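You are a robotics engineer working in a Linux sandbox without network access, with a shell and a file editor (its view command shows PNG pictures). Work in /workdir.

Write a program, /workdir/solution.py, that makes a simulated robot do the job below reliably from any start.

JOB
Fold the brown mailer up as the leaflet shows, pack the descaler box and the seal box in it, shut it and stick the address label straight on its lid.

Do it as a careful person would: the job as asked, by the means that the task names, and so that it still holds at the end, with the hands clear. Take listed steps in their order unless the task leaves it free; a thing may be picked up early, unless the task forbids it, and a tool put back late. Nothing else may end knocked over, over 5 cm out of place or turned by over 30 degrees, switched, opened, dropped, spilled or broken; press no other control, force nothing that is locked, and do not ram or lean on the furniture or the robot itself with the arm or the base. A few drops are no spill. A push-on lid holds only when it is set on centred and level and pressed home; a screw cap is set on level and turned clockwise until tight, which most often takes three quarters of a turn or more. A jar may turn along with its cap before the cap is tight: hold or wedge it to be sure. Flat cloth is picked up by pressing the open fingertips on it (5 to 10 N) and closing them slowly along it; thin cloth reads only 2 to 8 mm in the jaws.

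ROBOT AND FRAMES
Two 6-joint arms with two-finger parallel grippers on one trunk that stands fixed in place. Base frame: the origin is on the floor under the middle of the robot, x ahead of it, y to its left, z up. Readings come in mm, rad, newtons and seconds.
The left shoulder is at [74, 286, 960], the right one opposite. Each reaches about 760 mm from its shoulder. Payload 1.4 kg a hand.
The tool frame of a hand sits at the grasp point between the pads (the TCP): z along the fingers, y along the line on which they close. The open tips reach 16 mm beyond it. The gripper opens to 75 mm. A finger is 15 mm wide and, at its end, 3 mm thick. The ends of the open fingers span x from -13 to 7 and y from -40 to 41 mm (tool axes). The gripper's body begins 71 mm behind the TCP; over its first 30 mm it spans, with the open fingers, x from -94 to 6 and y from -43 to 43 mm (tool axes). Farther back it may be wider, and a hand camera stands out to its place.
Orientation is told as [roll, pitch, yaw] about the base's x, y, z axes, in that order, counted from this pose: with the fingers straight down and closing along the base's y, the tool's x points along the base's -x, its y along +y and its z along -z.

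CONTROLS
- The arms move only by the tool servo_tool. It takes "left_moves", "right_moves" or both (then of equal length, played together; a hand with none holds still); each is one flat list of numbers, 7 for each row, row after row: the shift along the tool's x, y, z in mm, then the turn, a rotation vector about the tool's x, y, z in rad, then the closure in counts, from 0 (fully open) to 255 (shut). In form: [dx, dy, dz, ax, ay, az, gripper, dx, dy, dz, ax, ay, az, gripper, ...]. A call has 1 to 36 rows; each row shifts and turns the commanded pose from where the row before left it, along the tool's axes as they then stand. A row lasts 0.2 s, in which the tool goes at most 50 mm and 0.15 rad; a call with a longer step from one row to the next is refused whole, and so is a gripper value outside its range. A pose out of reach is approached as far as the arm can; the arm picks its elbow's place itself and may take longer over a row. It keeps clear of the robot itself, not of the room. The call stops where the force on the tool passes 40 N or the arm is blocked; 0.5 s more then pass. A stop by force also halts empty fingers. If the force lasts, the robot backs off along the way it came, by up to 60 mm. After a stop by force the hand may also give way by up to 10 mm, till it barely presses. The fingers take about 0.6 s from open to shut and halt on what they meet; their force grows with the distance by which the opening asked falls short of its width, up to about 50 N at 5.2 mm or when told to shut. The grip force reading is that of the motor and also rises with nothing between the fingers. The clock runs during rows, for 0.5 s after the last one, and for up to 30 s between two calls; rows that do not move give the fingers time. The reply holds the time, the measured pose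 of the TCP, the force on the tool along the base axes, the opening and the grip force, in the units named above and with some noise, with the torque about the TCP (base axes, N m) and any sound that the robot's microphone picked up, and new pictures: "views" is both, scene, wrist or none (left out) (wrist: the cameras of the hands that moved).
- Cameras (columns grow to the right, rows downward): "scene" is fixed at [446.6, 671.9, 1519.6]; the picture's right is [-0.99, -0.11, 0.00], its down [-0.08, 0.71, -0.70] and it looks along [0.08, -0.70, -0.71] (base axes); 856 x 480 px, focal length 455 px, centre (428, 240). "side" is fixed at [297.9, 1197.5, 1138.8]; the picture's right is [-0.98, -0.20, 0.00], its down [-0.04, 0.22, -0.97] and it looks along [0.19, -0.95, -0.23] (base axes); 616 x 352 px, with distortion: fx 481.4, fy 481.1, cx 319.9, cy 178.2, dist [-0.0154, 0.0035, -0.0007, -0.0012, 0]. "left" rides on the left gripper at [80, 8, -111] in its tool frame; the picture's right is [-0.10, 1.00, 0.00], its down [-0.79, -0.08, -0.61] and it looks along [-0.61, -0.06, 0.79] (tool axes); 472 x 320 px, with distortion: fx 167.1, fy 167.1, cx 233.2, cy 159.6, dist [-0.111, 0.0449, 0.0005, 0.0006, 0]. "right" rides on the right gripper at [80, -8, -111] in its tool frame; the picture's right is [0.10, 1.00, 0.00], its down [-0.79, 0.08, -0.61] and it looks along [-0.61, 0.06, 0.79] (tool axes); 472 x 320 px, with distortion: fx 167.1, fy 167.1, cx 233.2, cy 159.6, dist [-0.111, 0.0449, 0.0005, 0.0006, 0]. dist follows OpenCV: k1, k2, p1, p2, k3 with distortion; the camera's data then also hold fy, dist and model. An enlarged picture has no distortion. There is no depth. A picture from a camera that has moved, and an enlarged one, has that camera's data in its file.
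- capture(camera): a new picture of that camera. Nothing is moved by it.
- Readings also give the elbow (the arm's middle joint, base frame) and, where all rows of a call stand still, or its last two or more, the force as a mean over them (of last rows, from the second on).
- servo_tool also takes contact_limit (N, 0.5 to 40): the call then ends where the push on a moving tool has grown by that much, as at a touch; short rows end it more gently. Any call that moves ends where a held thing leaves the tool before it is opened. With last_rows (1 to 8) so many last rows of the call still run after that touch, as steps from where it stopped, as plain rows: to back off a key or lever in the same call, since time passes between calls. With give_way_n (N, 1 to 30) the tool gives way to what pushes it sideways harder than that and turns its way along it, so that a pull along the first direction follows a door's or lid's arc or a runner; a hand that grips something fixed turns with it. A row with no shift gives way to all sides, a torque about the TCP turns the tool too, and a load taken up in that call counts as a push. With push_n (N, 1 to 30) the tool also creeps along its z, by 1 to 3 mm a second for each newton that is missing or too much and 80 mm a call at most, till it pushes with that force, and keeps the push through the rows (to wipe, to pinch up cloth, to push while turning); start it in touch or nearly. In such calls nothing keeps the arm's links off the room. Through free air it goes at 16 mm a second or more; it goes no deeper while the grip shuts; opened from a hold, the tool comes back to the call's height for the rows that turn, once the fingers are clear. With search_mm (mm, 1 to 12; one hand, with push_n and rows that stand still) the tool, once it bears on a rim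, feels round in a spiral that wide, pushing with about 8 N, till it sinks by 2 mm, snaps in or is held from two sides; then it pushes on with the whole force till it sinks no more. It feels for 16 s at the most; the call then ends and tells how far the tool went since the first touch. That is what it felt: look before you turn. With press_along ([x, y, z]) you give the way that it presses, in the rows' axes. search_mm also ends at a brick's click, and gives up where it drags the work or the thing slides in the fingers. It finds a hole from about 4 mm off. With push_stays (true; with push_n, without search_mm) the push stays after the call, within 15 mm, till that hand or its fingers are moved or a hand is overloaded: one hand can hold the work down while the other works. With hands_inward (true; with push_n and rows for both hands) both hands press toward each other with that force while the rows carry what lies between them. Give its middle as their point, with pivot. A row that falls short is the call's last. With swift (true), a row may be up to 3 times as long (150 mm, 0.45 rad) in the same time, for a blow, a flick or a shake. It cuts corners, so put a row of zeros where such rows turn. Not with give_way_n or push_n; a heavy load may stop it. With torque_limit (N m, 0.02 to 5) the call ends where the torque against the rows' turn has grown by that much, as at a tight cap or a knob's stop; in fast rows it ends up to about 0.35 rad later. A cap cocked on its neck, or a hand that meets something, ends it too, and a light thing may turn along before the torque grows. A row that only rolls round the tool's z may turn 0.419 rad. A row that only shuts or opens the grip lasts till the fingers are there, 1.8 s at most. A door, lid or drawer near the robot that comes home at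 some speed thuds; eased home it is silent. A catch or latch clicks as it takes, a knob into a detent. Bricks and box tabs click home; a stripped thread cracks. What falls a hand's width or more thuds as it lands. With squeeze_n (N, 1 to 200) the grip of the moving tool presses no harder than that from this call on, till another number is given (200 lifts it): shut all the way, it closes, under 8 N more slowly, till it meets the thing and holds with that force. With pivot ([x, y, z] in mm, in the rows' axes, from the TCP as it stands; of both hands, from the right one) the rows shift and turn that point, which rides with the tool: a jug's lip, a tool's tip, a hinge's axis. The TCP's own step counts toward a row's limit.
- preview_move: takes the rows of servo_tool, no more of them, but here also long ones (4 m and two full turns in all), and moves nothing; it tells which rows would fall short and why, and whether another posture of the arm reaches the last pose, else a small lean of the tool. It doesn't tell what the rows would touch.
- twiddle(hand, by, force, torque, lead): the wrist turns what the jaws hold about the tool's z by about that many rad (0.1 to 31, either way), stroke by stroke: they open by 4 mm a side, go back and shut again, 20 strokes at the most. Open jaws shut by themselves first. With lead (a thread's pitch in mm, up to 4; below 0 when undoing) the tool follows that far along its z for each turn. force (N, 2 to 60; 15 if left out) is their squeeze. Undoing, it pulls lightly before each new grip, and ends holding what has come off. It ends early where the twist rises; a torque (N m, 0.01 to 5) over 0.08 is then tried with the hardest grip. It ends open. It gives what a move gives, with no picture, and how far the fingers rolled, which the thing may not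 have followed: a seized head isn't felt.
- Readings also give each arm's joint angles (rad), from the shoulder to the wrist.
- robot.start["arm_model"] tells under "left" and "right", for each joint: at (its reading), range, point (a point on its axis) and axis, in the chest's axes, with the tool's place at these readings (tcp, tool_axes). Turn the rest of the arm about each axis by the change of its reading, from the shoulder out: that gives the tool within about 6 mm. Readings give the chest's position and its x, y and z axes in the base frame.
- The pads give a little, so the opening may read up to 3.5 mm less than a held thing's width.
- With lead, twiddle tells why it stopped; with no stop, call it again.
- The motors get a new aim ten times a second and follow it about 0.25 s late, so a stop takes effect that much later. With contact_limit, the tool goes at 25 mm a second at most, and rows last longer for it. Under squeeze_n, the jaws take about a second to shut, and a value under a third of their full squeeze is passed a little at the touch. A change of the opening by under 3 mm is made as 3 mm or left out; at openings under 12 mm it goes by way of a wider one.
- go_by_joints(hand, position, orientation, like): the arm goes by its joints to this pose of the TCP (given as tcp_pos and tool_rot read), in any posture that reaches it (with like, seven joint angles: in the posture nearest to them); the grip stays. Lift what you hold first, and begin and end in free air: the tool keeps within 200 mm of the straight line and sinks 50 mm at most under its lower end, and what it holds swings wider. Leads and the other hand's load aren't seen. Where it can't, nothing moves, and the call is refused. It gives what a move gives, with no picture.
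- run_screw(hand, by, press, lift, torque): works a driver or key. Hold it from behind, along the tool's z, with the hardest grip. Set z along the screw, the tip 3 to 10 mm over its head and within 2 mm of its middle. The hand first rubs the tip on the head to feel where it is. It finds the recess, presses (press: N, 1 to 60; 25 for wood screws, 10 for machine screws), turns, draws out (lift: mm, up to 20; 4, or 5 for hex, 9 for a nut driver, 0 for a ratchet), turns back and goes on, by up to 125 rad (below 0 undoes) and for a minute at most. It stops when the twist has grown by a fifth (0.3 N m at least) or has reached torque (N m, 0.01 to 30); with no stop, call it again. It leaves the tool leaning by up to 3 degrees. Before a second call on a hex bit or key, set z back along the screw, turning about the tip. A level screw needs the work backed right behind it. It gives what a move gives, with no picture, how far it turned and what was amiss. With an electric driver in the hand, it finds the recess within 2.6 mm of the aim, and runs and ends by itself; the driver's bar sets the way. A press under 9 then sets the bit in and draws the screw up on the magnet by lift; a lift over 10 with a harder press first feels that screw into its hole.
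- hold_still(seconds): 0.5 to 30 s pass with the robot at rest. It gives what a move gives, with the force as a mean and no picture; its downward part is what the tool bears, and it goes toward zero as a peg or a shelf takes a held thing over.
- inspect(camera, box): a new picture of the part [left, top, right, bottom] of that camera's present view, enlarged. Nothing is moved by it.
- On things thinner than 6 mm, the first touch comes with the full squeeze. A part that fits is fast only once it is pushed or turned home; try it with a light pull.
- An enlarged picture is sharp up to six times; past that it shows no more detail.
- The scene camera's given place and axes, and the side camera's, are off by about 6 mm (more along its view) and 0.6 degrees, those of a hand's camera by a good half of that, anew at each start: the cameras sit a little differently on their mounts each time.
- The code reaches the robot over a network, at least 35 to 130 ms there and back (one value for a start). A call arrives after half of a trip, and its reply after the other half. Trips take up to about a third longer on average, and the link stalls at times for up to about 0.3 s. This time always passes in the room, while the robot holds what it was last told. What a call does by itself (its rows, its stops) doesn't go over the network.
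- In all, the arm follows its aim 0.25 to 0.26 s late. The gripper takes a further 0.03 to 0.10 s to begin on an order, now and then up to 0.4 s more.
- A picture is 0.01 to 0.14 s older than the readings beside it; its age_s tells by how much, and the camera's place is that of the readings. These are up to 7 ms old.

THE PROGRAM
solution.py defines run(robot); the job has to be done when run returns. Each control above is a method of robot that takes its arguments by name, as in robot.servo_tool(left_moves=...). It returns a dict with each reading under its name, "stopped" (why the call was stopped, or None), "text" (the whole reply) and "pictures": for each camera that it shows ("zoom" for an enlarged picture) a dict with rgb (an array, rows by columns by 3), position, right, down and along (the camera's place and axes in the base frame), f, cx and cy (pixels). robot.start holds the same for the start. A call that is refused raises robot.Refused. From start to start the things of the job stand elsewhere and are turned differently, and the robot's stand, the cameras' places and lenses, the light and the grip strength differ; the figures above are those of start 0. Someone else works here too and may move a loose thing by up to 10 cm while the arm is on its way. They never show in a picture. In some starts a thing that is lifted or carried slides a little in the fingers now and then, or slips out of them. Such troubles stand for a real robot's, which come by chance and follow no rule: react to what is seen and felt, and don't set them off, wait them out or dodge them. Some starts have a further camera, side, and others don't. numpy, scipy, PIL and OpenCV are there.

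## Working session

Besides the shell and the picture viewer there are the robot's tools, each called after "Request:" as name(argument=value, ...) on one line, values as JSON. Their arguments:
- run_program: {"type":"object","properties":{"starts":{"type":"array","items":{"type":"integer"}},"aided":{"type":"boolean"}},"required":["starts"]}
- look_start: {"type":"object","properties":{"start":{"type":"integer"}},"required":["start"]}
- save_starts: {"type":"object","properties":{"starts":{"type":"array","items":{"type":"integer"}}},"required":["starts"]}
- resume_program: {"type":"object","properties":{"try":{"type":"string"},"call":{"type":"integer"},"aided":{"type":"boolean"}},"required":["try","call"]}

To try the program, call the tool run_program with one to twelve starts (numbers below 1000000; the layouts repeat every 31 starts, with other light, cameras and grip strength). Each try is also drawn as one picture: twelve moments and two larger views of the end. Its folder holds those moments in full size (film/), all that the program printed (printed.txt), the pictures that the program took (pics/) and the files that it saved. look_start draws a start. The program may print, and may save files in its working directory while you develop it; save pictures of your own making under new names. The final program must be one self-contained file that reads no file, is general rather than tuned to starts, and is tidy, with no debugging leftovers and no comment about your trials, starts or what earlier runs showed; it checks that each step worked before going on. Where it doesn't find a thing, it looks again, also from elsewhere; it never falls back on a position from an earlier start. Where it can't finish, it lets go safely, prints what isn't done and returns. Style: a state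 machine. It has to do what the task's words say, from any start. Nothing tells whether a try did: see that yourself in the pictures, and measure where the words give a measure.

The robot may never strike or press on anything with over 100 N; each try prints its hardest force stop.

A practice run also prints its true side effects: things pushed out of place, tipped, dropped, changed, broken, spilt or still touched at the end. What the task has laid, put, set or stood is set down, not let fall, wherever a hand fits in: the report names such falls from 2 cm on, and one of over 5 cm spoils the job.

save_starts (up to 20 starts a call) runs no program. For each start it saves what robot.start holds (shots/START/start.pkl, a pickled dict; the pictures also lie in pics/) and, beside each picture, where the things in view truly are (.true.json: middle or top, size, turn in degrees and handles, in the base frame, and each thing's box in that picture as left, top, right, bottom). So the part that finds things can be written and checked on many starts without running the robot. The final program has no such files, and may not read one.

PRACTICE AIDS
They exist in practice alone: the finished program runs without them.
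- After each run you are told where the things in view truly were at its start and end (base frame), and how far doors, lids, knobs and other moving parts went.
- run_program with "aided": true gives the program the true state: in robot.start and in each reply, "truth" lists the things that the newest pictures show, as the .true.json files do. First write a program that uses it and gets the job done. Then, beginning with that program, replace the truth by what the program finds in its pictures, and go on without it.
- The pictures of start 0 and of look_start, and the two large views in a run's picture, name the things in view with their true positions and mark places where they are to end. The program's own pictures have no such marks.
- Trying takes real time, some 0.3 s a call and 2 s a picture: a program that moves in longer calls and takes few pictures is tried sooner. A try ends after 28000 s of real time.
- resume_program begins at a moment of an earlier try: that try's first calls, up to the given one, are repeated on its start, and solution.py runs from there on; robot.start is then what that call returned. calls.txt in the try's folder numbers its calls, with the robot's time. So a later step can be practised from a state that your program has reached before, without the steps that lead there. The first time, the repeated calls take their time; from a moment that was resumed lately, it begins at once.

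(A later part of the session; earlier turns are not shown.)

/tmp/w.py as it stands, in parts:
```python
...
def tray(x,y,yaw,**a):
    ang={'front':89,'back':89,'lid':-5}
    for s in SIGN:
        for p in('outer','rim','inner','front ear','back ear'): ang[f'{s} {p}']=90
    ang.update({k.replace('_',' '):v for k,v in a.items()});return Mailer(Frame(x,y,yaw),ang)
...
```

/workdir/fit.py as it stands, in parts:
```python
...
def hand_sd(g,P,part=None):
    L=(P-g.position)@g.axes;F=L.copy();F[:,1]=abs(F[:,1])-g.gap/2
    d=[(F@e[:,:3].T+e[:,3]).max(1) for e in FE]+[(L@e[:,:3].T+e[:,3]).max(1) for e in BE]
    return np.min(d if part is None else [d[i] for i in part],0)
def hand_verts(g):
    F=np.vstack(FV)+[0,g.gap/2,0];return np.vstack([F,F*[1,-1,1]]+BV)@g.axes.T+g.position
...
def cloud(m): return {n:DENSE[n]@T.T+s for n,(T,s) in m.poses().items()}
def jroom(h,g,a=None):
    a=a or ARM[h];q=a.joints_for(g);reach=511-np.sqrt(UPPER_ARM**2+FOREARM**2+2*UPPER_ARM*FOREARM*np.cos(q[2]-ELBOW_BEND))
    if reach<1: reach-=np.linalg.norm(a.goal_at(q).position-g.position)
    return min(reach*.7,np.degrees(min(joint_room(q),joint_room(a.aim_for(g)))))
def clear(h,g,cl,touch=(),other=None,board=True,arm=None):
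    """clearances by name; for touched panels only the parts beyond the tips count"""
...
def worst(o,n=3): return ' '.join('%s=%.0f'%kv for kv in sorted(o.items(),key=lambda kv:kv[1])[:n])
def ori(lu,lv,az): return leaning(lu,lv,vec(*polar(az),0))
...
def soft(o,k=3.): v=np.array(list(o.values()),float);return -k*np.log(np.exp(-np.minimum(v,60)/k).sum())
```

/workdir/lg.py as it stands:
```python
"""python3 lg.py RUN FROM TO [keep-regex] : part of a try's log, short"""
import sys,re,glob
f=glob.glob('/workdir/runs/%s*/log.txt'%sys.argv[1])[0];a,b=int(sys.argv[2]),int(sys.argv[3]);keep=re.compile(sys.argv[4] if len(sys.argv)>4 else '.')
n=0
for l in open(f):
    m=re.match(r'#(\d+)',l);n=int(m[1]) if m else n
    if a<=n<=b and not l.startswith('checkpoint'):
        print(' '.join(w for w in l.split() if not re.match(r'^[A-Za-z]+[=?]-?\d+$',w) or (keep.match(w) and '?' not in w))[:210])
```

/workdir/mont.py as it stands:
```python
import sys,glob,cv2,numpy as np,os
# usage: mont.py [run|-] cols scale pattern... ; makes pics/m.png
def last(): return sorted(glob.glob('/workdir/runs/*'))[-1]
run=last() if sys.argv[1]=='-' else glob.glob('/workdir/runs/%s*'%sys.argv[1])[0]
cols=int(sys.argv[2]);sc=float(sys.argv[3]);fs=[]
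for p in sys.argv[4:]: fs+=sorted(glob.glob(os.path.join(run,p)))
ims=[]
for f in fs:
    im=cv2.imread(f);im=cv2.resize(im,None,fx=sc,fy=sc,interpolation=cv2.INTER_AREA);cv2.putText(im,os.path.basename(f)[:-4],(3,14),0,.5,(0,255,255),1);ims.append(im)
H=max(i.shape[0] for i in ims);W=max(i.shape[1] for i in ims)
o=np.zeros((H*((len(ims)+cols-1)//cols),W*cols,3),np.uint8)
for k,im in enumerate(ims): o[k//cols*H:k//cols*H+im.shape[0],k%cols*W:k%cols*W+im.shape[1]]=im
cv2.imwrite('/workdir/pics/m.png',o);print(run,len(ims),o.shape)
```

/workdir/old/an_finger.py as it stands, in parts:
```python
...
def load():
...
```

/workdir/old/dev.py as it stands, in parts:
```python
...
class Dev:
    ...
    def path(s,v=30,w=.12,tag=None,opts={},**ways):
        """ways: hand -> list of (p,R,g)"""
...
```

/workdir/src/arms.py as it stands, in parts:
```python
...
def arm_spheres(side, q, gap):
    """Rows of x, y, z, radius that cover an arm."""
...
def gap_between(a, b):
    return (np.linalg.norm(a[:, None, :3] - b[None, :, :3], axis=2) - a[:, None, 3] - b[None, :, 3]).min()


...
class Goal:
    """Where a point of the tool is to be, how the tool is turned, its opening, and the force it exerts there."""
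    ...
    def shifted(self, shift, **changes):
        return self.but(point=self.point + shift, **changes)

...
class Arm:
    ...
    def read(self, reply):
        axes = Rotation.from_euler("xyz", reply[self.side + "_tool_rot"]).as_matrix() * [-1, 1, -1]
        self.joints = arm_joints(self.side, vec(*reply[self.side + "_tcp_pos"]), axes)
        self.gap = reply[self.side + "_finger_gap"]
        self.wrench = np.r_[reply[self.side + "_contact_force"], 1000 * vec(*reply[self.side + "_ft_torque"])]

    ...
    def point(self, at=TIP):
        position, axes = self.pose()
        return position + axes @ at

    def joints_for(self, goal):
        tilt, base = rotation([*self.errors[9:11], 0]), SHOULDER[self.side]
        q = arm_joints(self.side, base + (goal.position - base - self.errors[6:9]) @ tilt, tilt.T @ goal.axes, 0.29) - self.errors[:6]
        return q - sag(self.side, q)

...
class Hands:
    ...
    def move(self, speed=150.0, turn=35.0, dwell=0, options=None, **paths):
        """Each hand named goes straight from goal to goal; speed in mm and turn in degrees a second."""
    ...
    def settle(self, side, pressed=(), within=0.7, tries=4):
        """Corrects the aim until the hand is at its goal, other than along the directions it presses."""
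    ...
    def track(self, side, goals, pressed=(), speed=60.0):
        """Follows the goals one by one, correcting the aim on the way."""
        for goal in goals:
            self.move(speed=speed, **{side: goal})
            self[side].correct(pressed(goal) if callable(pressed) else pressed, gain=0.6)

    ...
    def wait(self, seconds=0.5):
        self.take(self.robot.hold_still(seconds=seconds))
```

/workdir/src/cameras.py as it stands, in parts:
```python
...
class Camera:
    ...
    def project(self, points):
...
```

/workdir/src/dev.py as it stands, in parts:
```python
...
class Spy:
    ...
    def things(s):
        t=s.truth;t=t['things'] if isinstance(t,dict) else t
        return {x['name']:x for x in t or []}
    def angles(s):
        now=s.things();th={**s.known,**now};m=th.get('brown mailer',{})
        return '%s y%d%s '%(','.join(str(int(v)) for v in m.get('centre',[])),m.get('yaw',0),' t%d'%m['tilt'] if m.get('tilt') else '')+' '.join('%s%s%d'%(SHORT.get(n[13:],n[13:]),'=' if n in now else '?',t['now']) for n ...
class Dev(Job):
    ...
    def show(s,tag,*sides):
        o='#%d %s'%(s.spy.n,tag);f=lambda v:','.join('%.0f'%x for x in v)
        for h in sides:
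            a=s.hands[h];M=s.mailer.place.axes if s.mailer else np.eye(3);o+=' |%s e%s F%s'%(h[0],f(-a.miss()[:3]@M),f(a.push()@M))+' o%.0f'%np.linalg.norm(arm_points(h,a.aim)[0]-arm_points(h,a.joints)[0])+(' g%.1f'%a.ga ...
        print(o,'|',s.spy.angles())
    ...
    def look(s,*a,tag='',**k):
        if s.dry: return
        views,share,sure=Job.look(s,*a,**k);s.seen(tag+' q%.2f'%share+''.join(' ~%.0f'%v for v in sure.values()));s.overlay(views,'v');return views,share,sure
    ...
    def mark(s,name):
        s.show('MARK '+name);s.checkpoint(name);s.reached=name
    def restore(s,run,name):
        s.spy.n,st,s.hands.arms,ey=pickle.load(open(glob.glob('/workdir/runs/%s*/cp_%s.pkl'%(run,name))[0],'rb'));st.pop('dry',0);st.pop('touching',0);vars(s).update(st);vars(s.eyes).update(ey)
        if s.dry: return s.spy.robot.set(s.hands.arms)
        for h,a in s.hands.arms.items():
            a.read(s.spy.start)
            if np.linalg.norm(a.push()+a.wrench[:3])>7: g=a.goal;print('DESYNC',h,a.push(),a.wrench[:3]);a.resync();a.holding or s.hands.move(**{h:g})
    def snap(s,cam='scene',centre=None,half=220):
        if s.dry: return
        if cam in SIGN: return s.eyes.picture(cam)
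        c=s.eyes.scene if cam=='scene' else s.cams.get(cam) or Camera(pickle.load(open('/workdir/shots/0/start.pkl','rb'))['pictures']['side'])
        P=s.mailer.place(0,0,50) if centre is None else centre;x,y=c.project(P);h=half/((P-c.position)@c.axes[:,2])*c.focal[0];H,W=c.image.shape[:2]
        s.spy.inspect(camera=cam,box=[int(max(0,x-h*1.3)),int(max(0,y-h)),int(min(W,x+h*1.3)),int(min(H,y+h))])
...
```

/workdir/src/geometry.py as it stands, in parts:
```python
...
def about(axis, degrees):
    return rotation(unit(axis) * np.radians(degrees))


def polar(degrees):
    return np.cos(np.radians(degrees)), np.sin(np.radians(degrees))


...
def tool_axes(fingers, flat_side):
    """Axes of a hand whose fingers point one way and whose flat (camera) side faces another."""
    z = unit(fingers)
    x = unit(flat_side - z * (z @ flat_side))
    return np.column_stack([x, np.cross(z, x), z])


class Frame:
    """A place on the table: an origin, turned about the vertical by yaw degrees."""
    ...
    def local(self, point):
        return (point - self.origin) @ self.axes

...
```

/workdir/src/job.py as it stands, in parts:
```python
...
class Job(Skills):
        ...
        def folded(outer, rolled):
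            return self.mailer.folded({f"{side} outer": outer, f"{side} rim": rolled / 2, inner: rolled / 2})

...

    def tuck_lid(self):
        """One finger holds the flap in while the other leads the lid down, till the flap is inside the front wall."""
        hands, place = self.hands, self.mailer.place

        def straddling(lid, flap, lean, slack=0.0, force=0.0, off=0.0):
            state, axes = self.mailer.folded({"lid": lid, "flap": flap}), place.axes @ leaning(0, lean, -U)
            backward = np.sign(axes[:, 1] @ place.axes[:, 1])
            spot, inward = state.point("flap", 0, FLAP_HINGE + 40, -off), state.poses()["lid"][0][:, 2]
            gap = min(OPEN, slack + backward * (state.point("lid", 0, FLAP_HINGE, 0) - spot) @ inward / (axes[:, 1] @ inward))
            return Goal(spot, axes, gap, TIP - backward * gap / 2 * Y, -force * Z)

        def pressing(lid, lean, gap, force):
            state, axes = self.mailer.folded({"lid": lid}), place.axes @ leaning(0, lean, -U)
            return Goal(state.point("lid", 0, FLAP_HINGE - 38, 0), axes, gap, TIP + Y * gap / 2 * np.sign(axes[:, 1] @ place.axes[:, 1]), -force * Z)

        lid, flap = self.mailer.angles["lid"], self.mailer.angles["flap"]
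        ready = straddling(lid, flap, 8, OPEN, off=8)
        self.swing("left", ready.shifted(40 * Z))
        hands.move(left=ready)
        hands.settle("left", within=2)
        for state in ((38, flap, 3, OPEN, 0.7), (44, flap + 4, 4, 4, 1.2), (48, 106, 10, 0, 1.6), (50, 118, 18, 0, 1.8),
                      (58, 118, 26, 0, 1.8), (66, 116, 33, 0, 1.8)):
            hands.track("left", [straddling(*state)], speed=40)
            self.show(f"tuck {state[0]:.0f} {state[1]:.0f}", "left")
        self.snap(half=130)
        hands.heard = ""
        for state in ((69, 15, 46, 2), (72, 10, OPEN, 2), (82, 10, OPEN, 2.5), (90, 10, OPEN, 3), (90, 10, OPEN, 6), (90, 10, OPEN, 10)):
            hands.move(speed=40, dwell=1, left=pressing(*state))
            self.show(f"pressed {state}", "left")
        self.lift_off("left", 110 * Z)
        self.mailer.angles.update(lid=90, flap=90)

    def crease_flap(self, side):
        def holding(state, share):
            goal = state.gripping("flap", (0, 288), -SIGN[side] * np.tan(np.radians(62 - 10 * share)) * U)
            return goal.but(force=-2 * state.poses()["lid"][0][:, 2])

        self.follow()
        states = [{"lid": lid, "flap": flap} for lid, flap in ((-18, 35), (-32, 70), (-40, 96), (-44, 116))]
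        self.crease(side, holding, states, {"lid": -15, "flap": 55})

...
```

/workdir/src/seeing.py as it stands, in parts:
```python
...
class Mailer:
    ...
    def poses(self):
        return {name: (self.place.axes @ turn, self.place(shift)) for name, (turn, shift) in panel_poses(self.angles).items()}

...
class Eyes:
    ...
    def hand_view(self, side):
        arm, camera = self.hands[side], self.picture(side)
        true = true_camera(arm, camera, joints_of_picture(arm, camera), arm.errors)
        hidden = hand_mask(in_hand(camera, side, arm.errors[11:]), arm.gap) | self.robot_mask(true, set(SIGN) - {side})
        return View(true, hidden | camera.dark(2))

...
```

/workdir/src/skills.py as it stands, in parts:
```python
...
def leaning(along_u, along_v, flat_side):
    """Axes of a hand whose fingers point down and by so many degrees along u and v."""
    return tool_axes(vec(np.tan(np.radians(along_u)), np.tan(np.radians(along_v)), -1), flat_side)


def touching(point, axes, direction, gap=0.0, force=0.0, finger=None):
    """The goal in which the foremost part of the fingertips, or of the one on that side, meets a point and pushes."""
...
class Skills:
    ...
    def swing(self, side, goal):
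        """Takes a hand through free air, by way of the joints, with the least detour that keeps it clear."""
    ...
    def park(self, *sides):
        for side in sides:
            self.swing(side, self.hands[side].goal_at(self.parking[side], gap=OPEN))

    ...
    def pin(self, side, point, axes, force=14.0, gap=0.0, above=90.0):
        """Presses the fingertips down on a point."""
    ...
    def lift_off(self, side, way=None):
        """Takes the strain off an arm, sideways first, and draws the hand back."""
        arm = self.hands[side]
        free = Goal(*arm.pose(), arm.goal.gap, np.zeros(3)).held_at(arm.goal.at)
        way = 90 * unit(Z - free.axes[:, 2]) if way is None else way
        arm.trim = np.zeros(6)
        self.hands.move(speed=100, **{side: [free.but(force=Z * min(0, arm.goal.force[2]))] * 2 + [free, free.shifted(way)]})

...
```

View /workdir/runs/079_start0/film.png

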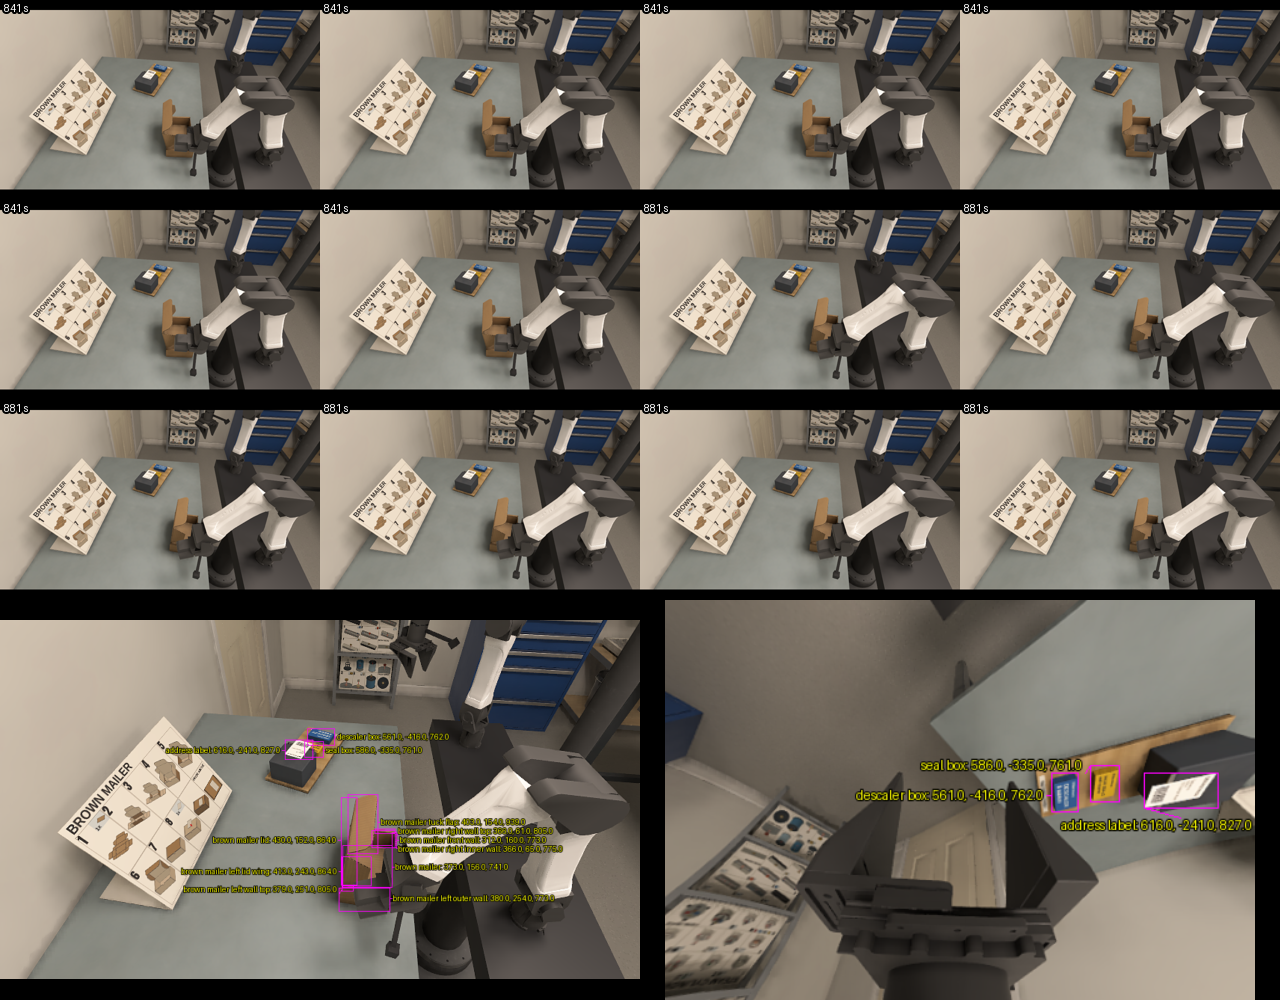

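```bash
cd /workdir
cat /tmp/w.py; cat > /tmp/s/b1.py <<'E'
import sys; sys.path.insert(0,'/workdir'); sys.path.insert(0,'/tmp')
from fit import *
from w import tray
def strad(m,u,lid,flap,lean,gap):
    st=m.folded({'lid':lid,'flap':flap});axes=m.place.axes@leaning(0,lean,-U);b=np.sign(axes[:,1]@m.place.axes[:,1])
    return st,Goal(st.point('flap',u,FLAP_HINGE+45,0),axes,gap,TIP-b*gap/2*Y)
for x,y,yaw in ((385,160,-90),(385,200,-90),(385,190,-105),(385,200,-120)):
    m=tray(x,y,yaw,lid=24,flap=55,left_wing=91,right_wing=91);u=10
    S=[strad(m,u,*a) for a in ((24,55,8,75),(44,85,0,60),(50,118,18,42),(66,116,33,42))];cl=cloud(S[0][0]);res=[]
    for lu,lv,az in itertools.product(range(-50,1,10),range(-30,21,10),range(0,360,30)):
        axes=m.place.axes@ori(lu,lv,az);g=touching(m.place(u,0,0),axes,-Z)
        V_=hand_verts(g);L=m.place.local(V_);low=L[(L[:,2]<45)&(abs(L[:,0])<100)]
        g=g.shifted(m.place.axes[:,1]*(66-low[:,1].min()))
        if jroom('right',g)<4: continue
        o=clear('right',g,cl,('back','floor','right outer','right rim','right inner','right back ear'))
        for k in ('back','right outer','right rim','right inner','right back ear'): o.pop(k,0)
        o['box']=3*hand_sd(g,np.vstack([cl['back'],cl['right outer']])).min()+8
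        sp=arm_spheres('right',ARM['right'].joints_for(g),0)
        o['arms']=min(gap_between(sp,arm_spheres('left',ARM['left'].joints_for(h),h.gap)) for _,h in S)-12
        res.append((soft(o),(lu,lv,az),m.place.local(g.point).round(),o))
    print(x,y,yaw,'left room',[round(jroom('left',h)) for _,h in S])
    for s,k,p,o in sorted(res,key=lambda r:-r[0])[:4]: print('  ',k,p,worst(o,4))
E
python3 /tmp/s/b1.py
```

```text
import sys; sys.path.insert(0,'/workdir')
from fit import *
def tray(x,y,yaw,**a):
    ang={'front':89,'back':89,'lid':-5}
    for s in SIGN:
        for p in('outer','rim','inner','front ear','back ear'): ang[f'{s} {p}']=90
    ang.update({k.replace('_',' '):v for k,v in a.items()});return Mailer(Frame(x,y,yaw),ang)
def wing_goal(side,m,tilt,lv,up,gap,d=38,h=48):
    s=SIGN[side];ax=m.place.axes@leaning(-s*tilt,lv,-s*U*(1 if up else -1))
    p=m.point(f'{side} wing',s*(87+d),124.4+h,-1)
    return Goal(p,ax,gap,TIP-Y*gap/2*np.sign(ax[:,1]@m.place.axes[:,1]))
if __name__=='__main__':
  for side,places in(('left',[(402,218,-84),(420,180,-84)]),('right',[(402,218,-84),(420,200,-60),(420,160,-70),(420,220,-45)])):
    s=SIGN[side]
    for pl in places:
      for flap in(0,60):
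        res=[]
        for tilt in(35,45,55,65,75):
          for lv in(0,15):
            for up in(0,1):
              o={}
              for th,gap in((-10,75),(45,75),(90,75),(130,45),(165,14)):
                m=tray(*pl,flap=flap,**{f'{side}_wing':th});g=wing_goal(side,m,tilt,lv,up,gap)
                hold=Goal(m.place(-s*95,-10,25),m.place.axes@leaning(0,36,-V),9)
                for k,v in clear(side,g,cloud(m),(f'{side} wing',)+(('lid',) if th>120 else ()),hold).items():
                    if k in('lid',f'{side} wing') and (th>160 or th<0): continue
                    o[k]=min(o.get(k,999),v)
              res.append((min(o.values()),(tilt,lv,up),o))
        print(side,pl,flap,' ; '.join('%s %s'%(k,worst(o,3)) for _,k,o in sorted(res,key=lambda r:-r[0])[:3]))
385 160 -90 left room [24, 31, 54, 36]
   (-40, 10, 300) [10. 79.  0.] lid=-4 right wing=-4 box=-3 right front ear=-1
   (-50, 10, 300) [10. 77.  0.] board=-7 lid=-4 right front ear=0 box=0
   (-50, 0, 270) [10. 73.  0.] board=-9 right wing=-3 lid=2 right front ear=10
   (-40, 0, 240) [10. 87.  0.] lid=-9 right wing=-7 arms=-6 board=-1
385 200 -90 left room [26, 32, 48, 29]
   (-50, 20, 60) [ 10. 189.   0.] lid=-0 box=4 joint=9 right wing=11
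   (-50, 0, 270) [10. 73.  0.] right wing=-3 lid=2 joint=6 board=8
   (-50, 10, 300) [10. 77.  0.] lid=-4 right front ear=0 box=0 right wing=3
   (-50, 10, 270) [10. 80.  0.] box=-6 right wing=-5 right front ear=-2 lid=1
385 190 -105 left room [27, 33, 43, 23]
   (-40, -10, 300) [10. 69.  0.] lid=2 right wing=3 joint=9 box=17
   (-50, -10, 300) [10. 69.  0.] lid=2 board=3 right wing=10 box=17
   (-50, 0, 300) [10. 73.  0.] lid=-1 board=7 right wing=8 box=10
   (-50, -20, 300) [10. 70.  0.] board=-2 lid=8 right wing=13 joint=16
385 200 -120 left room [24, 24, 23, 18]
   (-40, -20, 300) [10. 72.  0.] right wing=6 lid=8 board=12 box=20
   (-40, -30, 300) [10. 75.  0.] board=2 lid=10 right wing=11 joint=14
   (-40, -20, 330) [10. 70.  0.] lid=3 board=4 right wing=16 box=19
   (-50, -20, 330) [10. 69.  0.] lid=3 board=4 right wing=18 box=18
```

```bash
cd /workdir && sed -i 's/for x,y,yaw in .*/for x,y,yaw,u in ((385,200,-90,40),(385,200,-105,40),(385,220,-105,40),(385,220,-120,40),(385,200,-120,25),(385,230,-135,25)):/; s/;u=10$//' /tmp/s/b1.py && sed -i "s/print(x,y,yaw,/print(x,y,yaw,u,/" /tmp/s/b1.py && python3 /tmp/s/b1.py
```

```text
385 200 -90 40 left room [25, 31, 52, 34]
   (-40, 10, 270) [40. 77.  0.] lid=-0 right wing=1 box=8 arms=9
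   (-50, 0, 300) [40. 73.  0.] board=-3 lid=-1 right wing=2 box=9
   (-40, 20, 270) [40. 84.  0.] lid=-3 right wing=-2 box=1 right front ear=1
   (-40, 10, 300) [40. 79.  0.] lid=-4 box=-1 arms=1 right wing=1
385 200 -105 40 left room [27, 33, 45, 25]
   (-40, -10, 300) [40. 69.  0.] lid=1 board=4 right wing=12 box=17
   (-40, 0, 300) [40. 74.  0.] lid=-1 right wing=7 box=10 board=12
   (-40, 0, 270) [40. 73.  0.] board=1 lid=2 right wing=4 arms=11
   (-40, -10, 270) [40. 77.  0.] board=-3 lid=9 right wing=9 table=17
385 220 -105 40 left room [27, 34, 42, 22]
   (-40, -10, 270) [40. 77.  0.] lid=9 right wing=9 board=14 table=17
   (-40, -10, 300) [40. 69.  0.] lid=1 right wing=12 joint=12 box=17
   (-40, 0, 270) [40. 73.  0.] lid=2 right wing=4 arms=11 box=17
   (-50, -10, 300) [40. 69.  0.] lid=2 board=4 right wing=6 box=17
385 220 -120 40 left room [26, 26, 26, 16]
   (-30, -20, 300) [40. 75.  0.] lid=8 joint=12 right wing=17 box=19
   (-40, -20, 300) [40. 72.  0.] board=7 lid=8 box=20 right wing=22
   (-30, -10, 300) [40. 71.  0.] lid=2 right wing=13 box=18 arms=21
   (-40, -10, 300) [40. 69.  0.] lid=1 right wing=12 board=16 box=17
385 200 -120 25 left room [27, 27, 26, 18]
   (-30, -20, 300) [25. 75.  0.] right wing=8 lid=8 joint=11 box=18
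   (-40, -10, 300) [25. 69.  0.] lid=2 board=10 right wing=13 box=17
   (-40, -20, 300) [25. 72.  0.] board=1 lid=8 right wing=15 box=20
   (-30, -10, 300) [25. 71.  0.] lid=2 right wing=5 box=17 arms=19
385 230 -135 25 left room [5, 4, 0, -4]
   (-30, -30, 300) [25. 78.  0.] lid=14 board=15 right wing=16 table=17
   (-30, -30, 330) [25. 71.  0.] lid=10 box=18 joint=19 board=23
   (-40, -30, 330) [25. 70.  0.] lid=10 box=19 board=19 table=24
   (-40, -20, 300) [25. 72.  0.] lid=8 board=13 right wing=15 box=20
```

```bash
cd /workdir && python3 - <<'E'
s=open('src/job.py').read()
a=s.index('    def tuck_lid(self):');b=s.index('    def crease_flap')
s=s[:a]+'''    def tuck_lid(self):
        """With the right hand behind the box, one left finger folds the flap in while the other leads the lid down."""
        hands, place = self.hands, self.mailer.place
        self.pin("right", place(32, HALF_DEPTH + 13, 0), place.axes @ leaning(-40, -4, vec(*polar(278), 0)), force=10)
        self.show("backstop", "right")

        def straddling(lid, flap, lean, slack=0.0, back=0.0, down=0.0, off=0.0):
            state, axes = self.mailer.folded({"lid": lid, "flap": flap}), place.axes @ leaning(0, lean, -U)
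            backward = np.sign(axes[:, 1] @ place.axes[:, 1])
            spot, inward = state.point("flap", 35, FLAP_HINGE + 45, -off), state.poses()["lid"][0][:, 2]
            gap = min(OPEN, slack + backward * (state.point("lid", 0, FLAP_HINGE, 0) - spot) @ inward / (axes[:, 1] @ inward))
            return Goal(spot, axes, gap, TIP - backward * gap / 2 * Y, place.axes @ vec(0, back, -down))

        def pressing(lid, lean, gap, force):
            state, axes = self.mailer.folded({"lid": lid}), place.axes @ leaning(0, lean, -U)
            return Goal(state.point("lid", 35, FLAP_HINGE - 42, 0), axes, gap, TIP + Y * gap / 2 * np.sign(axes[:, 1] @ place.axes[:, 1]), -force * Z)

        lid, flap = self.mailer.angles["lid"], self.mailer.angles["flap"]
        ready = straddling(lid, flap, 8, OPEN, off=8)
        self.swing("left", ready.shifted(40 * Z))
        hands.move(left=ready)
        hands.settle("left", within=2)
        for state in ((lid + 9, flap + 10, 4, OPEN, 0.3, 0.7), (42, 78, 0, 20, 1.3, 1.6), (46, 92, 3, 10, 2.2, 2), (48, 106, 10, 5, 3, 2), (50, 118, 18, 3, 3.4, 1.8),
                      (58, 118, 26, 2, 3.2, 1.8), (66, 116, 33, 2, 3, 1.8)):
            hands.track("left", [straddling(*state)], speed=40)
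            self.show(f"tuck {state[0]:.0f} {state[1]:.0f}", "left", "right")
        self.snap(half=130)
        hands.heard = ""
        for state in ((69, 15, 52, 2), (72, 10, OPEN, 2), (82, 10, OPEN, 2.5), (90, 10, OPEN, 3), (90, 10, OPEN, 6), (90, 10, OPEN, 10)):
            hands.move(speed=40, dwell=1, left=pressing(*state))
            self.show(f"pressed {state}", "left")
        self.lift_off("left", 110 * Z)
        self.lift_off("right")
        self.mailer.angles.update(lid=90, flap=90)

'''+s[b:]
open('src/job.py','w').write(s)
E
cat > solution.py <<'E'
import sys; sys.path.insert(0,'/workdir/src')
from dev import *
@quietly
def run(d):
    d.restore('077_start0','L1');H=d.hands
    d.tuck_lid();d.show('off');d.park('left','right');H.wait(3);d.look({'lid':25},15);d.snap(half=150);d.mark('L2')
E
ALL=1 python3 mock.py 0
```

```text
MOCK pin 89 {'right back': -1, 'right lid': -1}
MOCK pin 91 {'right back': -1, 'right lid': -1, 'right table': -1}
MOCK tuck_lid 492 {'arms': 16}
MOCK tuck_lid 492 {'arms': 15}
MOCK tuck_lid 492 {'left lid': -6, 'left flap': -5, 'left right wing': -1}
MOCK tuck_lid 492 {'left lid': -13, 'left flap': -13, 'left right wing': -4}
MOCK tuck_lid 492 {'left lid': -2, 'left flap': -11, 'left right wing': -1}
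MOCK tuck_lid 492 {'left flap': -16}
MOCK tuck_lid 492 {'left flap': -17, 'left right wing': -1}
MOCK tuck_lid 497 {'left flap': -17, 'left right wing': -5}
MOCK tuck_lid 497 {'left flap': -15, 'left right wing': -7}
MOCK tuck_lid 497 {'arms': 8, 'left flap': -6, 'left right wing': -7}
MOCK tuck_lid 497 {'arms': -2, 'left right wing': -8}
MOCK tuck_lid 497 {'arms': -2, 'left right wing': -8}
MOCK tuck_lid 497 {'arms': -2, 'left right wing': -8}
MOCK lift_off 108 {'arms': -1, 'left right wing': -7, 'left flap': -14}
MOCK lift_off 108 {'right back': -1, 'right lid': -1}
mock done []
```

```bash
cd /workdir && python3 - <<'E'
s=open('src/job.py').read()
a=s.index('    def tuck_lid(self):');b=s.index('    def crease_flap')
t=s[a:b].replace('place.axes @ leaning(0, lean, -U)','place.axes @ about(U, lean) @ leaning(18, 0, -U)').replace('TIP - backward * gap / 2 * Y,','TIP + vec(7, -backward * gap / 2, 0),').replace('TIP + Y * gap / 2 * np.sign(axes[:, 1] @ place.axes[:, 1])','TIP + vec(7, gap / 2 * np.sign(axes[:, 1] @ place.axes[:, 1]), 0)').replace('"flap", 35','"flap", 22').replace('"lid", 35','"lid", 22')
open('src/job.py','w').write(s[:a]+t+s[b:])
E
ALL=1 python3 mock.py 0
```

```text
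MOCK pin 89 {'right back': -1, 'right lid': -1}
MOCK pin 91 {'right back': -1, 'right lid': -1, 'right table': -1}
MOCK tuck_lid 492 {'left lid': -6, 'left flap': -5}
MOCK tuck_lid 492 {'left lid': -13, 'left flap': -11}
MOCK tuck_lid 492 {'left lid': -2, 'left flap': -12}
MOCK tuck_lid 492 {'left flap': -16}
MOCK tuck_lid 492 {'left flap': -16}
MOCK tuck_lid 497 {'left flap': -17}
MOCK tuck_lid 497 {'left flap': -18}
MOCK tuck_lid 497 {'left flap': -18}
MOCK tuck_lid 497 {'left flap': -11}
MOCK tuck_lid 497 {'left flap': -7}
MOCK tuck_lid 497 {'left flap': -7}
MOCK lift_off 108 {'left flap': -16}
MOCK lift_off 108 {'right back': -1, 'right lid': -1}
mock done []
```

Request:
resume_program(try="077_start0", call=615, aided=true)

```text
start 0: the program ran to its end; ended at 962 s after 31 calls; force stops 0; side effects: none; picture: runs/080_start0/film.png
truly, at the start (base frame, mm): brown mailer middle [424.0, 115.0, 741.0], turned -84.0 degrees; descaler box middle [561.0, -416.0, 762.0], turned -17.0 degrees; brown mailer inside top [428.0, 115.0, 743.0], turned -84.0 degrees; seal box middle [586.0, -335.0, 761.0], turned -17.0 degrees; address label middle [616.0, -241.0, 827.0], turned -17.0 degrees; brown mailer right front ear middle [345.0, -16.0, 741.0], turned to -0.0 degrees (shut 90.0, open 0.0); brown mailer front wall middle [332.0, 106.0, 741.0], turned to 0.0 degrees (shut 90.0, open 0.0); brown mailer right outer wall middle [437.0, -15.0, 741.0], turned to 0.0 degrees (shut 90.0, open 0.0); brown mailer right wall top middle [440.0, -49.0, 741.0], turned to 0.0 degrees (shut 90.0, open 0.0); brown mailer left front ear middle [321.0, 228.0, 741.0], turned to -0.0 degrees (shut 90.0, open 0.0); brown mailer right inner wall middle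 [443.0, -84.0, 741.0], turned to 0.0 degrees (shut 90.0, open 0.0); brown mailer left outer wall middle [412.0, 244.0, 741.0], turned to 0.0 degrees (shut 90.0, open 0.0); brown mailer right back ear middle [527.0, 2.0, 741.0], turned to 0.0 degrees (shut 90.0, open 0.0); brown mailer back wall middle [517.0, 124.0, 741.0], turned to -0.0 degrees (shut 90.0, open 0.0); brown mailer left wall top middle [408.0, 279.0, 741.0], turned to 0.0 degrees (shut 90.0, open 0.0); brown mailer left inner wall middle [405.0, 313.0, 741.0], turned to 0.0 degrees (shut 90.0, open 0.0)
truly, at the end (base frame, mm): brown mailer middle [354.0, 159.0, 741.0], turned -91.0 degrees; descaler box middle [561.0, -416.0, 762.0], turned -17.0 degrees; seal box middle [586.0, -335.0, 761.0], turned -17.0 degrees; address label middle [616.0, -241.0, 827.0], turned -17.0 degrees; brown mailer left wall top middle [356.0, 254.0, 805.0], turned to 80.8 degrees (shut 90.0, open 0.0); brown mailer left outer wall middle [356.0, 258.0, 773.0], turned to 89.6 degrees (shut 90.0, open 0.0); brown mailer left inner wall middle [356.0, 251.0, 775.0], turned to 98.5 degrees (shut 90.0, open 0.0); brown mailer left lid wing middle [356.0, 245.0, 779.0], turned to 91.8 degrees (shut 90.0, open 0.0)
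truly, parts that move: brown mailer right front ear turns from 90 (shut) to 0 (open) degrees: -0 at the start, -0 to 89.6 on the way, 89.6 at the end; brown mailer front wall turns from 90 (shut) to 0 (open) degrees: 0 at the start, 0 to 90.3 on the way, 89.2 at the end; brown mailer right outer wall turns from 90 (shut) to 0 (open) degrees: 0 at the start, 0 to 89.7 on the way, 89.7 at the end; brown mailer right wall top turns from 90 (shut) to 0 (open) degrees: 0 at the start, 0 to 79.7 on the way, 79.7 at the end; brown mailer left front ear turns from 90 (shut) to 0 (open) degrees: -0 at the start, -0 to -0 on the way, -0 at the end; brown mailer right inner wall turns from 90 (shut) to 0 (open) degrees: 0 at the start, 0 to 99.5 on the way, 99.5 at the end; brown mailer left outer wall turns from 90 (shut) to 0 (open) degrees: 0 at the start, 0 to 89.6 on the way, 89.6 at the end; brown mailer right back ear turns from 90 (shut) to 0 (open) degrees: 0 at the start, 0 to 0 on the way, 0 at the end
reached L2
```

```bash
cd /workdir && python3 lg.py 080 615 700 'LID|TF|lid|flap'; grep -n -i "heard\|click" runs/080_start0/log.txt | head; python3 mont.py 080 3 0.6 'pics/*zoom.png'
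```

```text
#621 backstop |r e3,-2,1 F1,0,-8 o63 | 369,157,741 y-92 LID=20 TF=55
#626 tuck 33 64 |l e-1,1,3 F0,1,-2 o4 |r e3,-2,1 F1,1,-8 o63 | 369,157,741 y-92 LID=27 TF=64
#627 tuck 42 78 |l e-1,5,1 F0,1,-3 o8 |r e3,-2,1 F1,1,-8 o63 | 372,156,741 y-92 LID=36 TF=81
#628 tuck 46 92 |l e-0,3,-0 F0,2,-3 o12 |r e3,-2,1 F1,1,-8 o63 | 372,156,741 y-92 LID=41 TF=95
#629 tuck 48 106 |l e0,2,0 F0,3,-3 o15 |r e3,-2,1 F1,1,-8 o63 | 372,156,742 y-91 LID=43 TF=108
#630 tuck 50 118 |l e1,0,1 F0,3,-3 o16 |r e3,-2,1 F1,1,-8 o63 | 372,156,741 y-91 LID=45 TF=118
#631 tuck 58 118 |l e1,6,4 F0,3,-4 o6 g48.6 |r e3,-2,1 F1,1,-8 o63 | 372,156,741 y-91 LID=47 TF=123
#632 tuck 66 116 |l e2,6,6 F0,4,-6 o6 |r e3,-2,1 F1,1,-8 o63 | 372,156,741 y-91 LID=53 TF=121
#634 pressed (69, 15, 52, 2) |l e1,0,-2 F-0,-1,-3 o22 | 367,156,741 y-92 LID=65 TF=104
#635 pressed (72, 10, 75.0, 2) |l e2,-1,-2 F0,-1,-4 o21 | 363,156,741 y-92 LID=68 TF=103
#636 pressed (82, 10, 75.0, 2.5) |l e-0,-8,-5 F-0,-0,-4 o16 | 357,159,741 y-91 LID=81 TF=96
#637 pressed (90, 10, 75.0, 3) |l e0,-9,-4 F0,1,-7 o19 | 356,159,741 y-91 LID=89 TF=90
#638 pressed (90, 10, 75.0, 6) |l e-1,-11,-6 F0,0,-9 o30 | 354,159,741 y-91 LID=91 TF=88
#639 pressed (90, 10, 75.0, 10) |l e-2,-12,-6 F0,0,-12 o47 | 354,159,741 y-91 LID=91 TF=88
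#641 off | 354,159,741 y-91 LID=91 TF=88
seen q0.92 ~43 [353.9 156.5] -91.9 lid=95 flap=90
#646 MARK L2 | 354,159,741 y-91
/workdir/runs/080_start0 4 (576, 1542, 3)
```

View /workdir/pics/m.png

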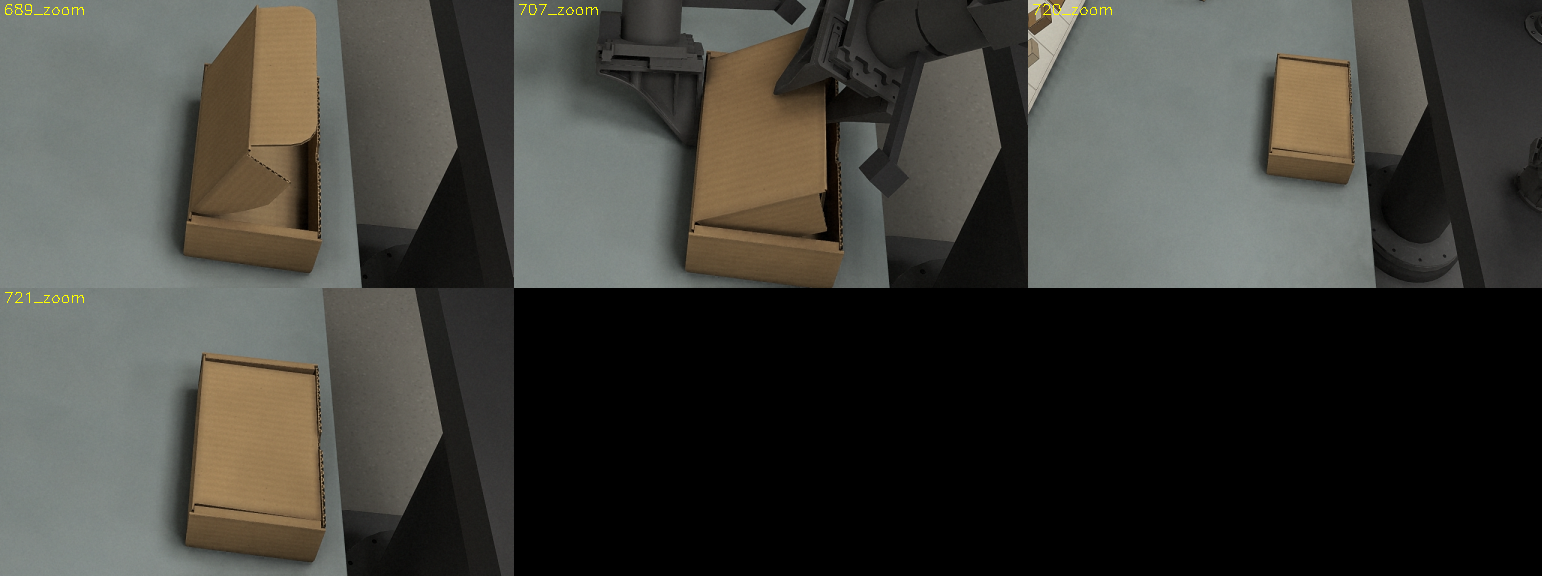

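```bash
cd /workdir
python3 - <<'E'
import json
d=json.load(open('/workdir/shots/0/pics/000_scene.true.json')) if True else None
th=d['things'] if isinstance(d,dict) else d
for t in th:
    if 'mailer' not in t['name'] or 'inside' in t['name']: print(t)
print([k for k in d] if isinstance(d,dict) else '')
L=json.load(open('/workdir/layouts.json'));print(type(L),L[0] if isinstance(L,list) else list(L.items())[0])
E
ls shots/0 shots/0/pics
```

```text
{'name': 'descaler box', 'centre': [561.0, -416.0, 762.0], 'size': [90.0, 50.0, 20.0], 'yaw': -17.0, 'tilt': 0, 'foot_top_z': [752.0, 772.0], 'box': [411, 145, 447, 167]}
{'name': 'brown mailer inside', 'top': [428.0, 115.0, 743.0], 'size': [152.0, 96.0], 'yaw': -84.0}
{'name': 'seal box', 'centre': [586.0, -335.0, 761.0], 'size': [75.0, 46.0, 18.0], 'yaw': -17.0, 'tilt': 0, 'foot_top_z': [752.0, 770.0], 'box': [407, 162, 432, 183]}
{'name': 'address label', 'centre': [616.0, -241.0, 827.0], 'size': [60.0, 90.0, 0.0], 'yaw': -17.0, 'tilt': 0, 'foot_top_z': [826.0, 828.0], 'box': [381, 160, 418, 186]}
['time_s', 'things']
<class 'dict'> ('0', {'mailer': [424.3145827424427, 114.6700661819205, -1.4740467103089696], 'label': [616.0, -241.0, -0.29670597283903605]})
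shots/0:
pics
start.pkl

shots/0/pics:
000_left.json
000_left.png
000_left.true.json
000_right.json
000_right.png
000_right.true.json
000_scene.json
000_scene.png
000_scene.true.json
000_side.json
000_side.png
000_side.true.json
```

```bash
cd /workdir && cat > solution.py <<'E'
import sys; sys.path.insert(0,'/workdir/src')
from dev import *
@quietly
def run(d):
    d.restore('080_start0','L2');H=d.hands;d.mind_board=False
    L=Frame(616,-241,-17,827)
    d.snap(centre=L(0,0,-20),half=90);d.snap('side',centre=L(0,0,-20),half=110)
    for p,f,s in (((-20,-130,25),(0.5,1,-0.8),(-1,-0.3,0)),((-110,-50,40),(1,0.1,-0.8),(0,-1,0)),((-60,-40,70),(1,0.2,-1),(-1,0,0))):
        g=Goal(L(*p),L.axes@tool_axes(vec(*f),vec(*s)),OPEN)
        d.swing('right',g);H.wait()
        if d.dry: continue
        c=d.eyes.hand_view('right').camera;x,y=c.project(L(0,-10,-15));h=80/np.linalg.norm(c.position-L.origin)*c.focal[0]
        d.spy.inspect(camera='right',box=[int(max(0,x-1.4*h)),int(max(0,y-h)),int(min(472,x+1.4*h)),int(min(320,y+h))])
        print(d.spy.things().get('address label'))
    d.park('right')
E
ALL=1 python3 mock.py 0
```

```text
mock done []
```

Request:
resume_program(try="080_start0", call=646, aided=true)

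```text
start 0: the program ran to its end; ended at 981 s after 15 calls; force stops 0; side effects: none; picture: runs/081_start0/film.png
truly, at the start (base frame, mm): brown mailer middle [424.0, 115.0, 741.0], turned -84.0 degrees; descaler box middle [561.0, -416.0, 762.0], turned -17.0 degrees; brown mailer inside top [428.0, 115.0, 743.0], turned -84.0 degrees; seal box middle [586.0, -335.0, 761.0], turned -17.0 degrees; address label middle [616.0, -241.0, 827.0], turned -17.0 degrees; brown mailer right front ear middle [345.0, -16.0, 741.0], turned to -0.0 degrees (shut 90.0, open 0.0); brown mailer front wall middle [332.0, 106.0, 741.0], turned to 0.0 degrees (shut 90.0, open 0.0); brown mailer right outer wall middle [437.0, -15.0, 741.0], turned to 0.0 degrees (shut 90.0, open 0.0); brown mailer right wall top middle [440.0, -49.0, 741.0], turned to 0.0 degrees (shut 90.0, open 0.0); brown mailer left front ear middle [321.0, 228.0, 741.0], turned to -0.0 degrees (shut 90.0, open 0.0); brown mailer right inner wall middle [443.0, -84.0, 741.0], turned to 0.0 degrees (shut 90.0, open 0.0); brown mailer left outer wall middle [412.0, 244.0, 741.0], turned to 0.0 degrees (shut 90.0, open 0.0); brown mailer right back ear middle [527.0, 2.0, 741.0], turned to 0.0 degrees (shut 90.0, open 0.0); brown mailer back wall middle [517.0, 124.0, 741.0], turned to -0.0 degrees (shut 90.0, open 0.0); brown mailer left wall top middle [408.0, 279.0, 741.0], turned to 0.0 degrees (shut 90.0, open 0.0); brown mailer left inner wall middle [405.0, 313.0, 741.0], turned to 0.0 degrees (shut 90.0, open 0.0)
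truly, at the end (base frame, mm): brown mailer middle [354.0, 159.0, 741.0], turned -91.0 degrees; descaler box middle [561.0, -416.0, 762.0], turned -17.0 degrees; seal box middle [586.0, -335.0, 761.0], turned -17.0 degrees; address label middle [616.0, -241.0, 827.0], turned -17.0 degrees; brown mailer left wall top middle [356.0, 254.0, 805.0], turned to 80.8 degrees (shut 90.0, open 0.0); brown mailer left outer wall middle [356.0, 258.0, 773.0], turned to 89.6 degrees (shut 90.0, open 0.0); brown mailer left lid wing middle [356.0, 245.0, 779.0], turned to 91.8 degrees (shut 90.0, open 0.0)
truly, parts that move: brown mailer right front ear turns from 90 (shut) to 0 (open) degrees: -0 at the start, -0 to -0 on the way, -0 at the end; brown mailer front wall turns from 90 (shut) to 0 (open) degrees: 0 at the start, 0 to 90.3 on the way, 89.2 at the end; brown mailer right outer wall turns from 90 (shut) to 0 (open) degrees: 0 at the start, 0 to 89.7 on the way, 89.7 at the end; brown mailer right wall top turns from 90 (shut) to 0 (open) degrees: 0 at the start, 0 to 79.7 on the way, 79.7 at the end; brown mailer left front ear turns from 90 (shut) to 0 (open) degrees: -0 at the start, -0 to -0 on the way, -0 at the end; brown mailer right inner wall turns from 90 (shut) to 0 (open) degrees: 0 at the start, 0 to 99.5 on the way, 99.5 at the end; brown mailer left outer wall turns from 90 (shut) to 0 (open) degrees: 0 at the start, 0 to 89.6 on the way, 89.6 at the end; brown mailer right back ear turns from 90 (shut) to 0 (open) degrees: 0 at the start, 0 to 0 on the way, 0 at the end
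reached W7
```

```bash
cd /workdir && cat runs/081_start0/log.txt; ls runs/081_start0/pics | grep png | tr '\n' ' '; python3 mont.py 081 3 0.6 'pics/*zoom.png'
```

```text
{'name': 'address label', 'centre': [616.0, -241.0, 827.0], 'size': [60.0, 90.0, 0.0], 'yaw': -17.0, 'tilt': 0, 'foot_top_z': [826.0, 828.0]}
{'name': 'address label', 'centre': [616.0, -241.0, 827.0], 'size': [60.0, 90.0, 0.0], 'yaw': -17.0, 'tilt': 0, 'foot_top_z': [826.0, 828.0]}
{'name': 'address label', 'centre': [616.0, -241.0, 827.0], 'size': [60.0, 90.0, 0.0], 'yaw': -17.0, 'tilt': 0, 'foot_top_z': [826.0, 828.0]}
722_zoom.png 723_zoom.png 724_zoom.png 727_right.png 728_zoom.png 731_right.png 732_zoom.png 735_right.png 736_zoom.png /workdir/runs/081_start0 6 (576, 1542, 3)
```

View /workdir/pics/m.png

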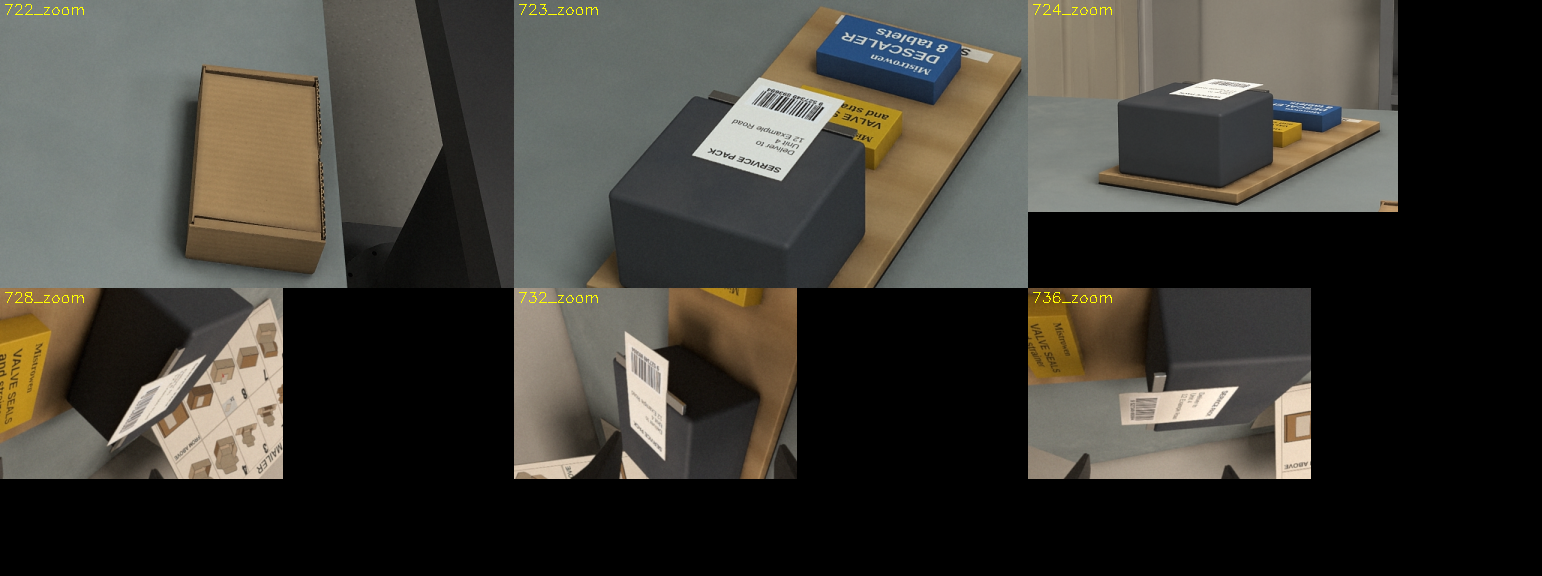

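```bash
cd /workdir && python3 - <<'E'
import cv2,glob,numpy as np
a=cv2.imread('runs/081_start0/pics/723_zoom.png');print(a.shape)
for f in ('728_zoom','727_right','735_right'):
    print(f,cv2.imread(f'runs/081_start0/pics/{f}.png').shape)
E
ls pics | head -50; ls runs | head -30 | tr '\n' ' '
```

```text
(480, 856, 3)
728_zoom (319, 472, 3)
727_right (320, 472, 3)
735_right (320, 472, 3)
m.png
m2.png
003_start0 004_start17 005_start0 006_start0 007_start0 008_start0 009_start0 010_start0 011_start0 012_start0 013_start0 014_start0 015_start0 016_start0 017_start0 018_start0 019_start0 019_start13 019_start24 019_start31 020_start0 020_start17 020_start26 021_start0 021_start17 021_start26 021_start9 022_start0 023_start0 024_start0 
```

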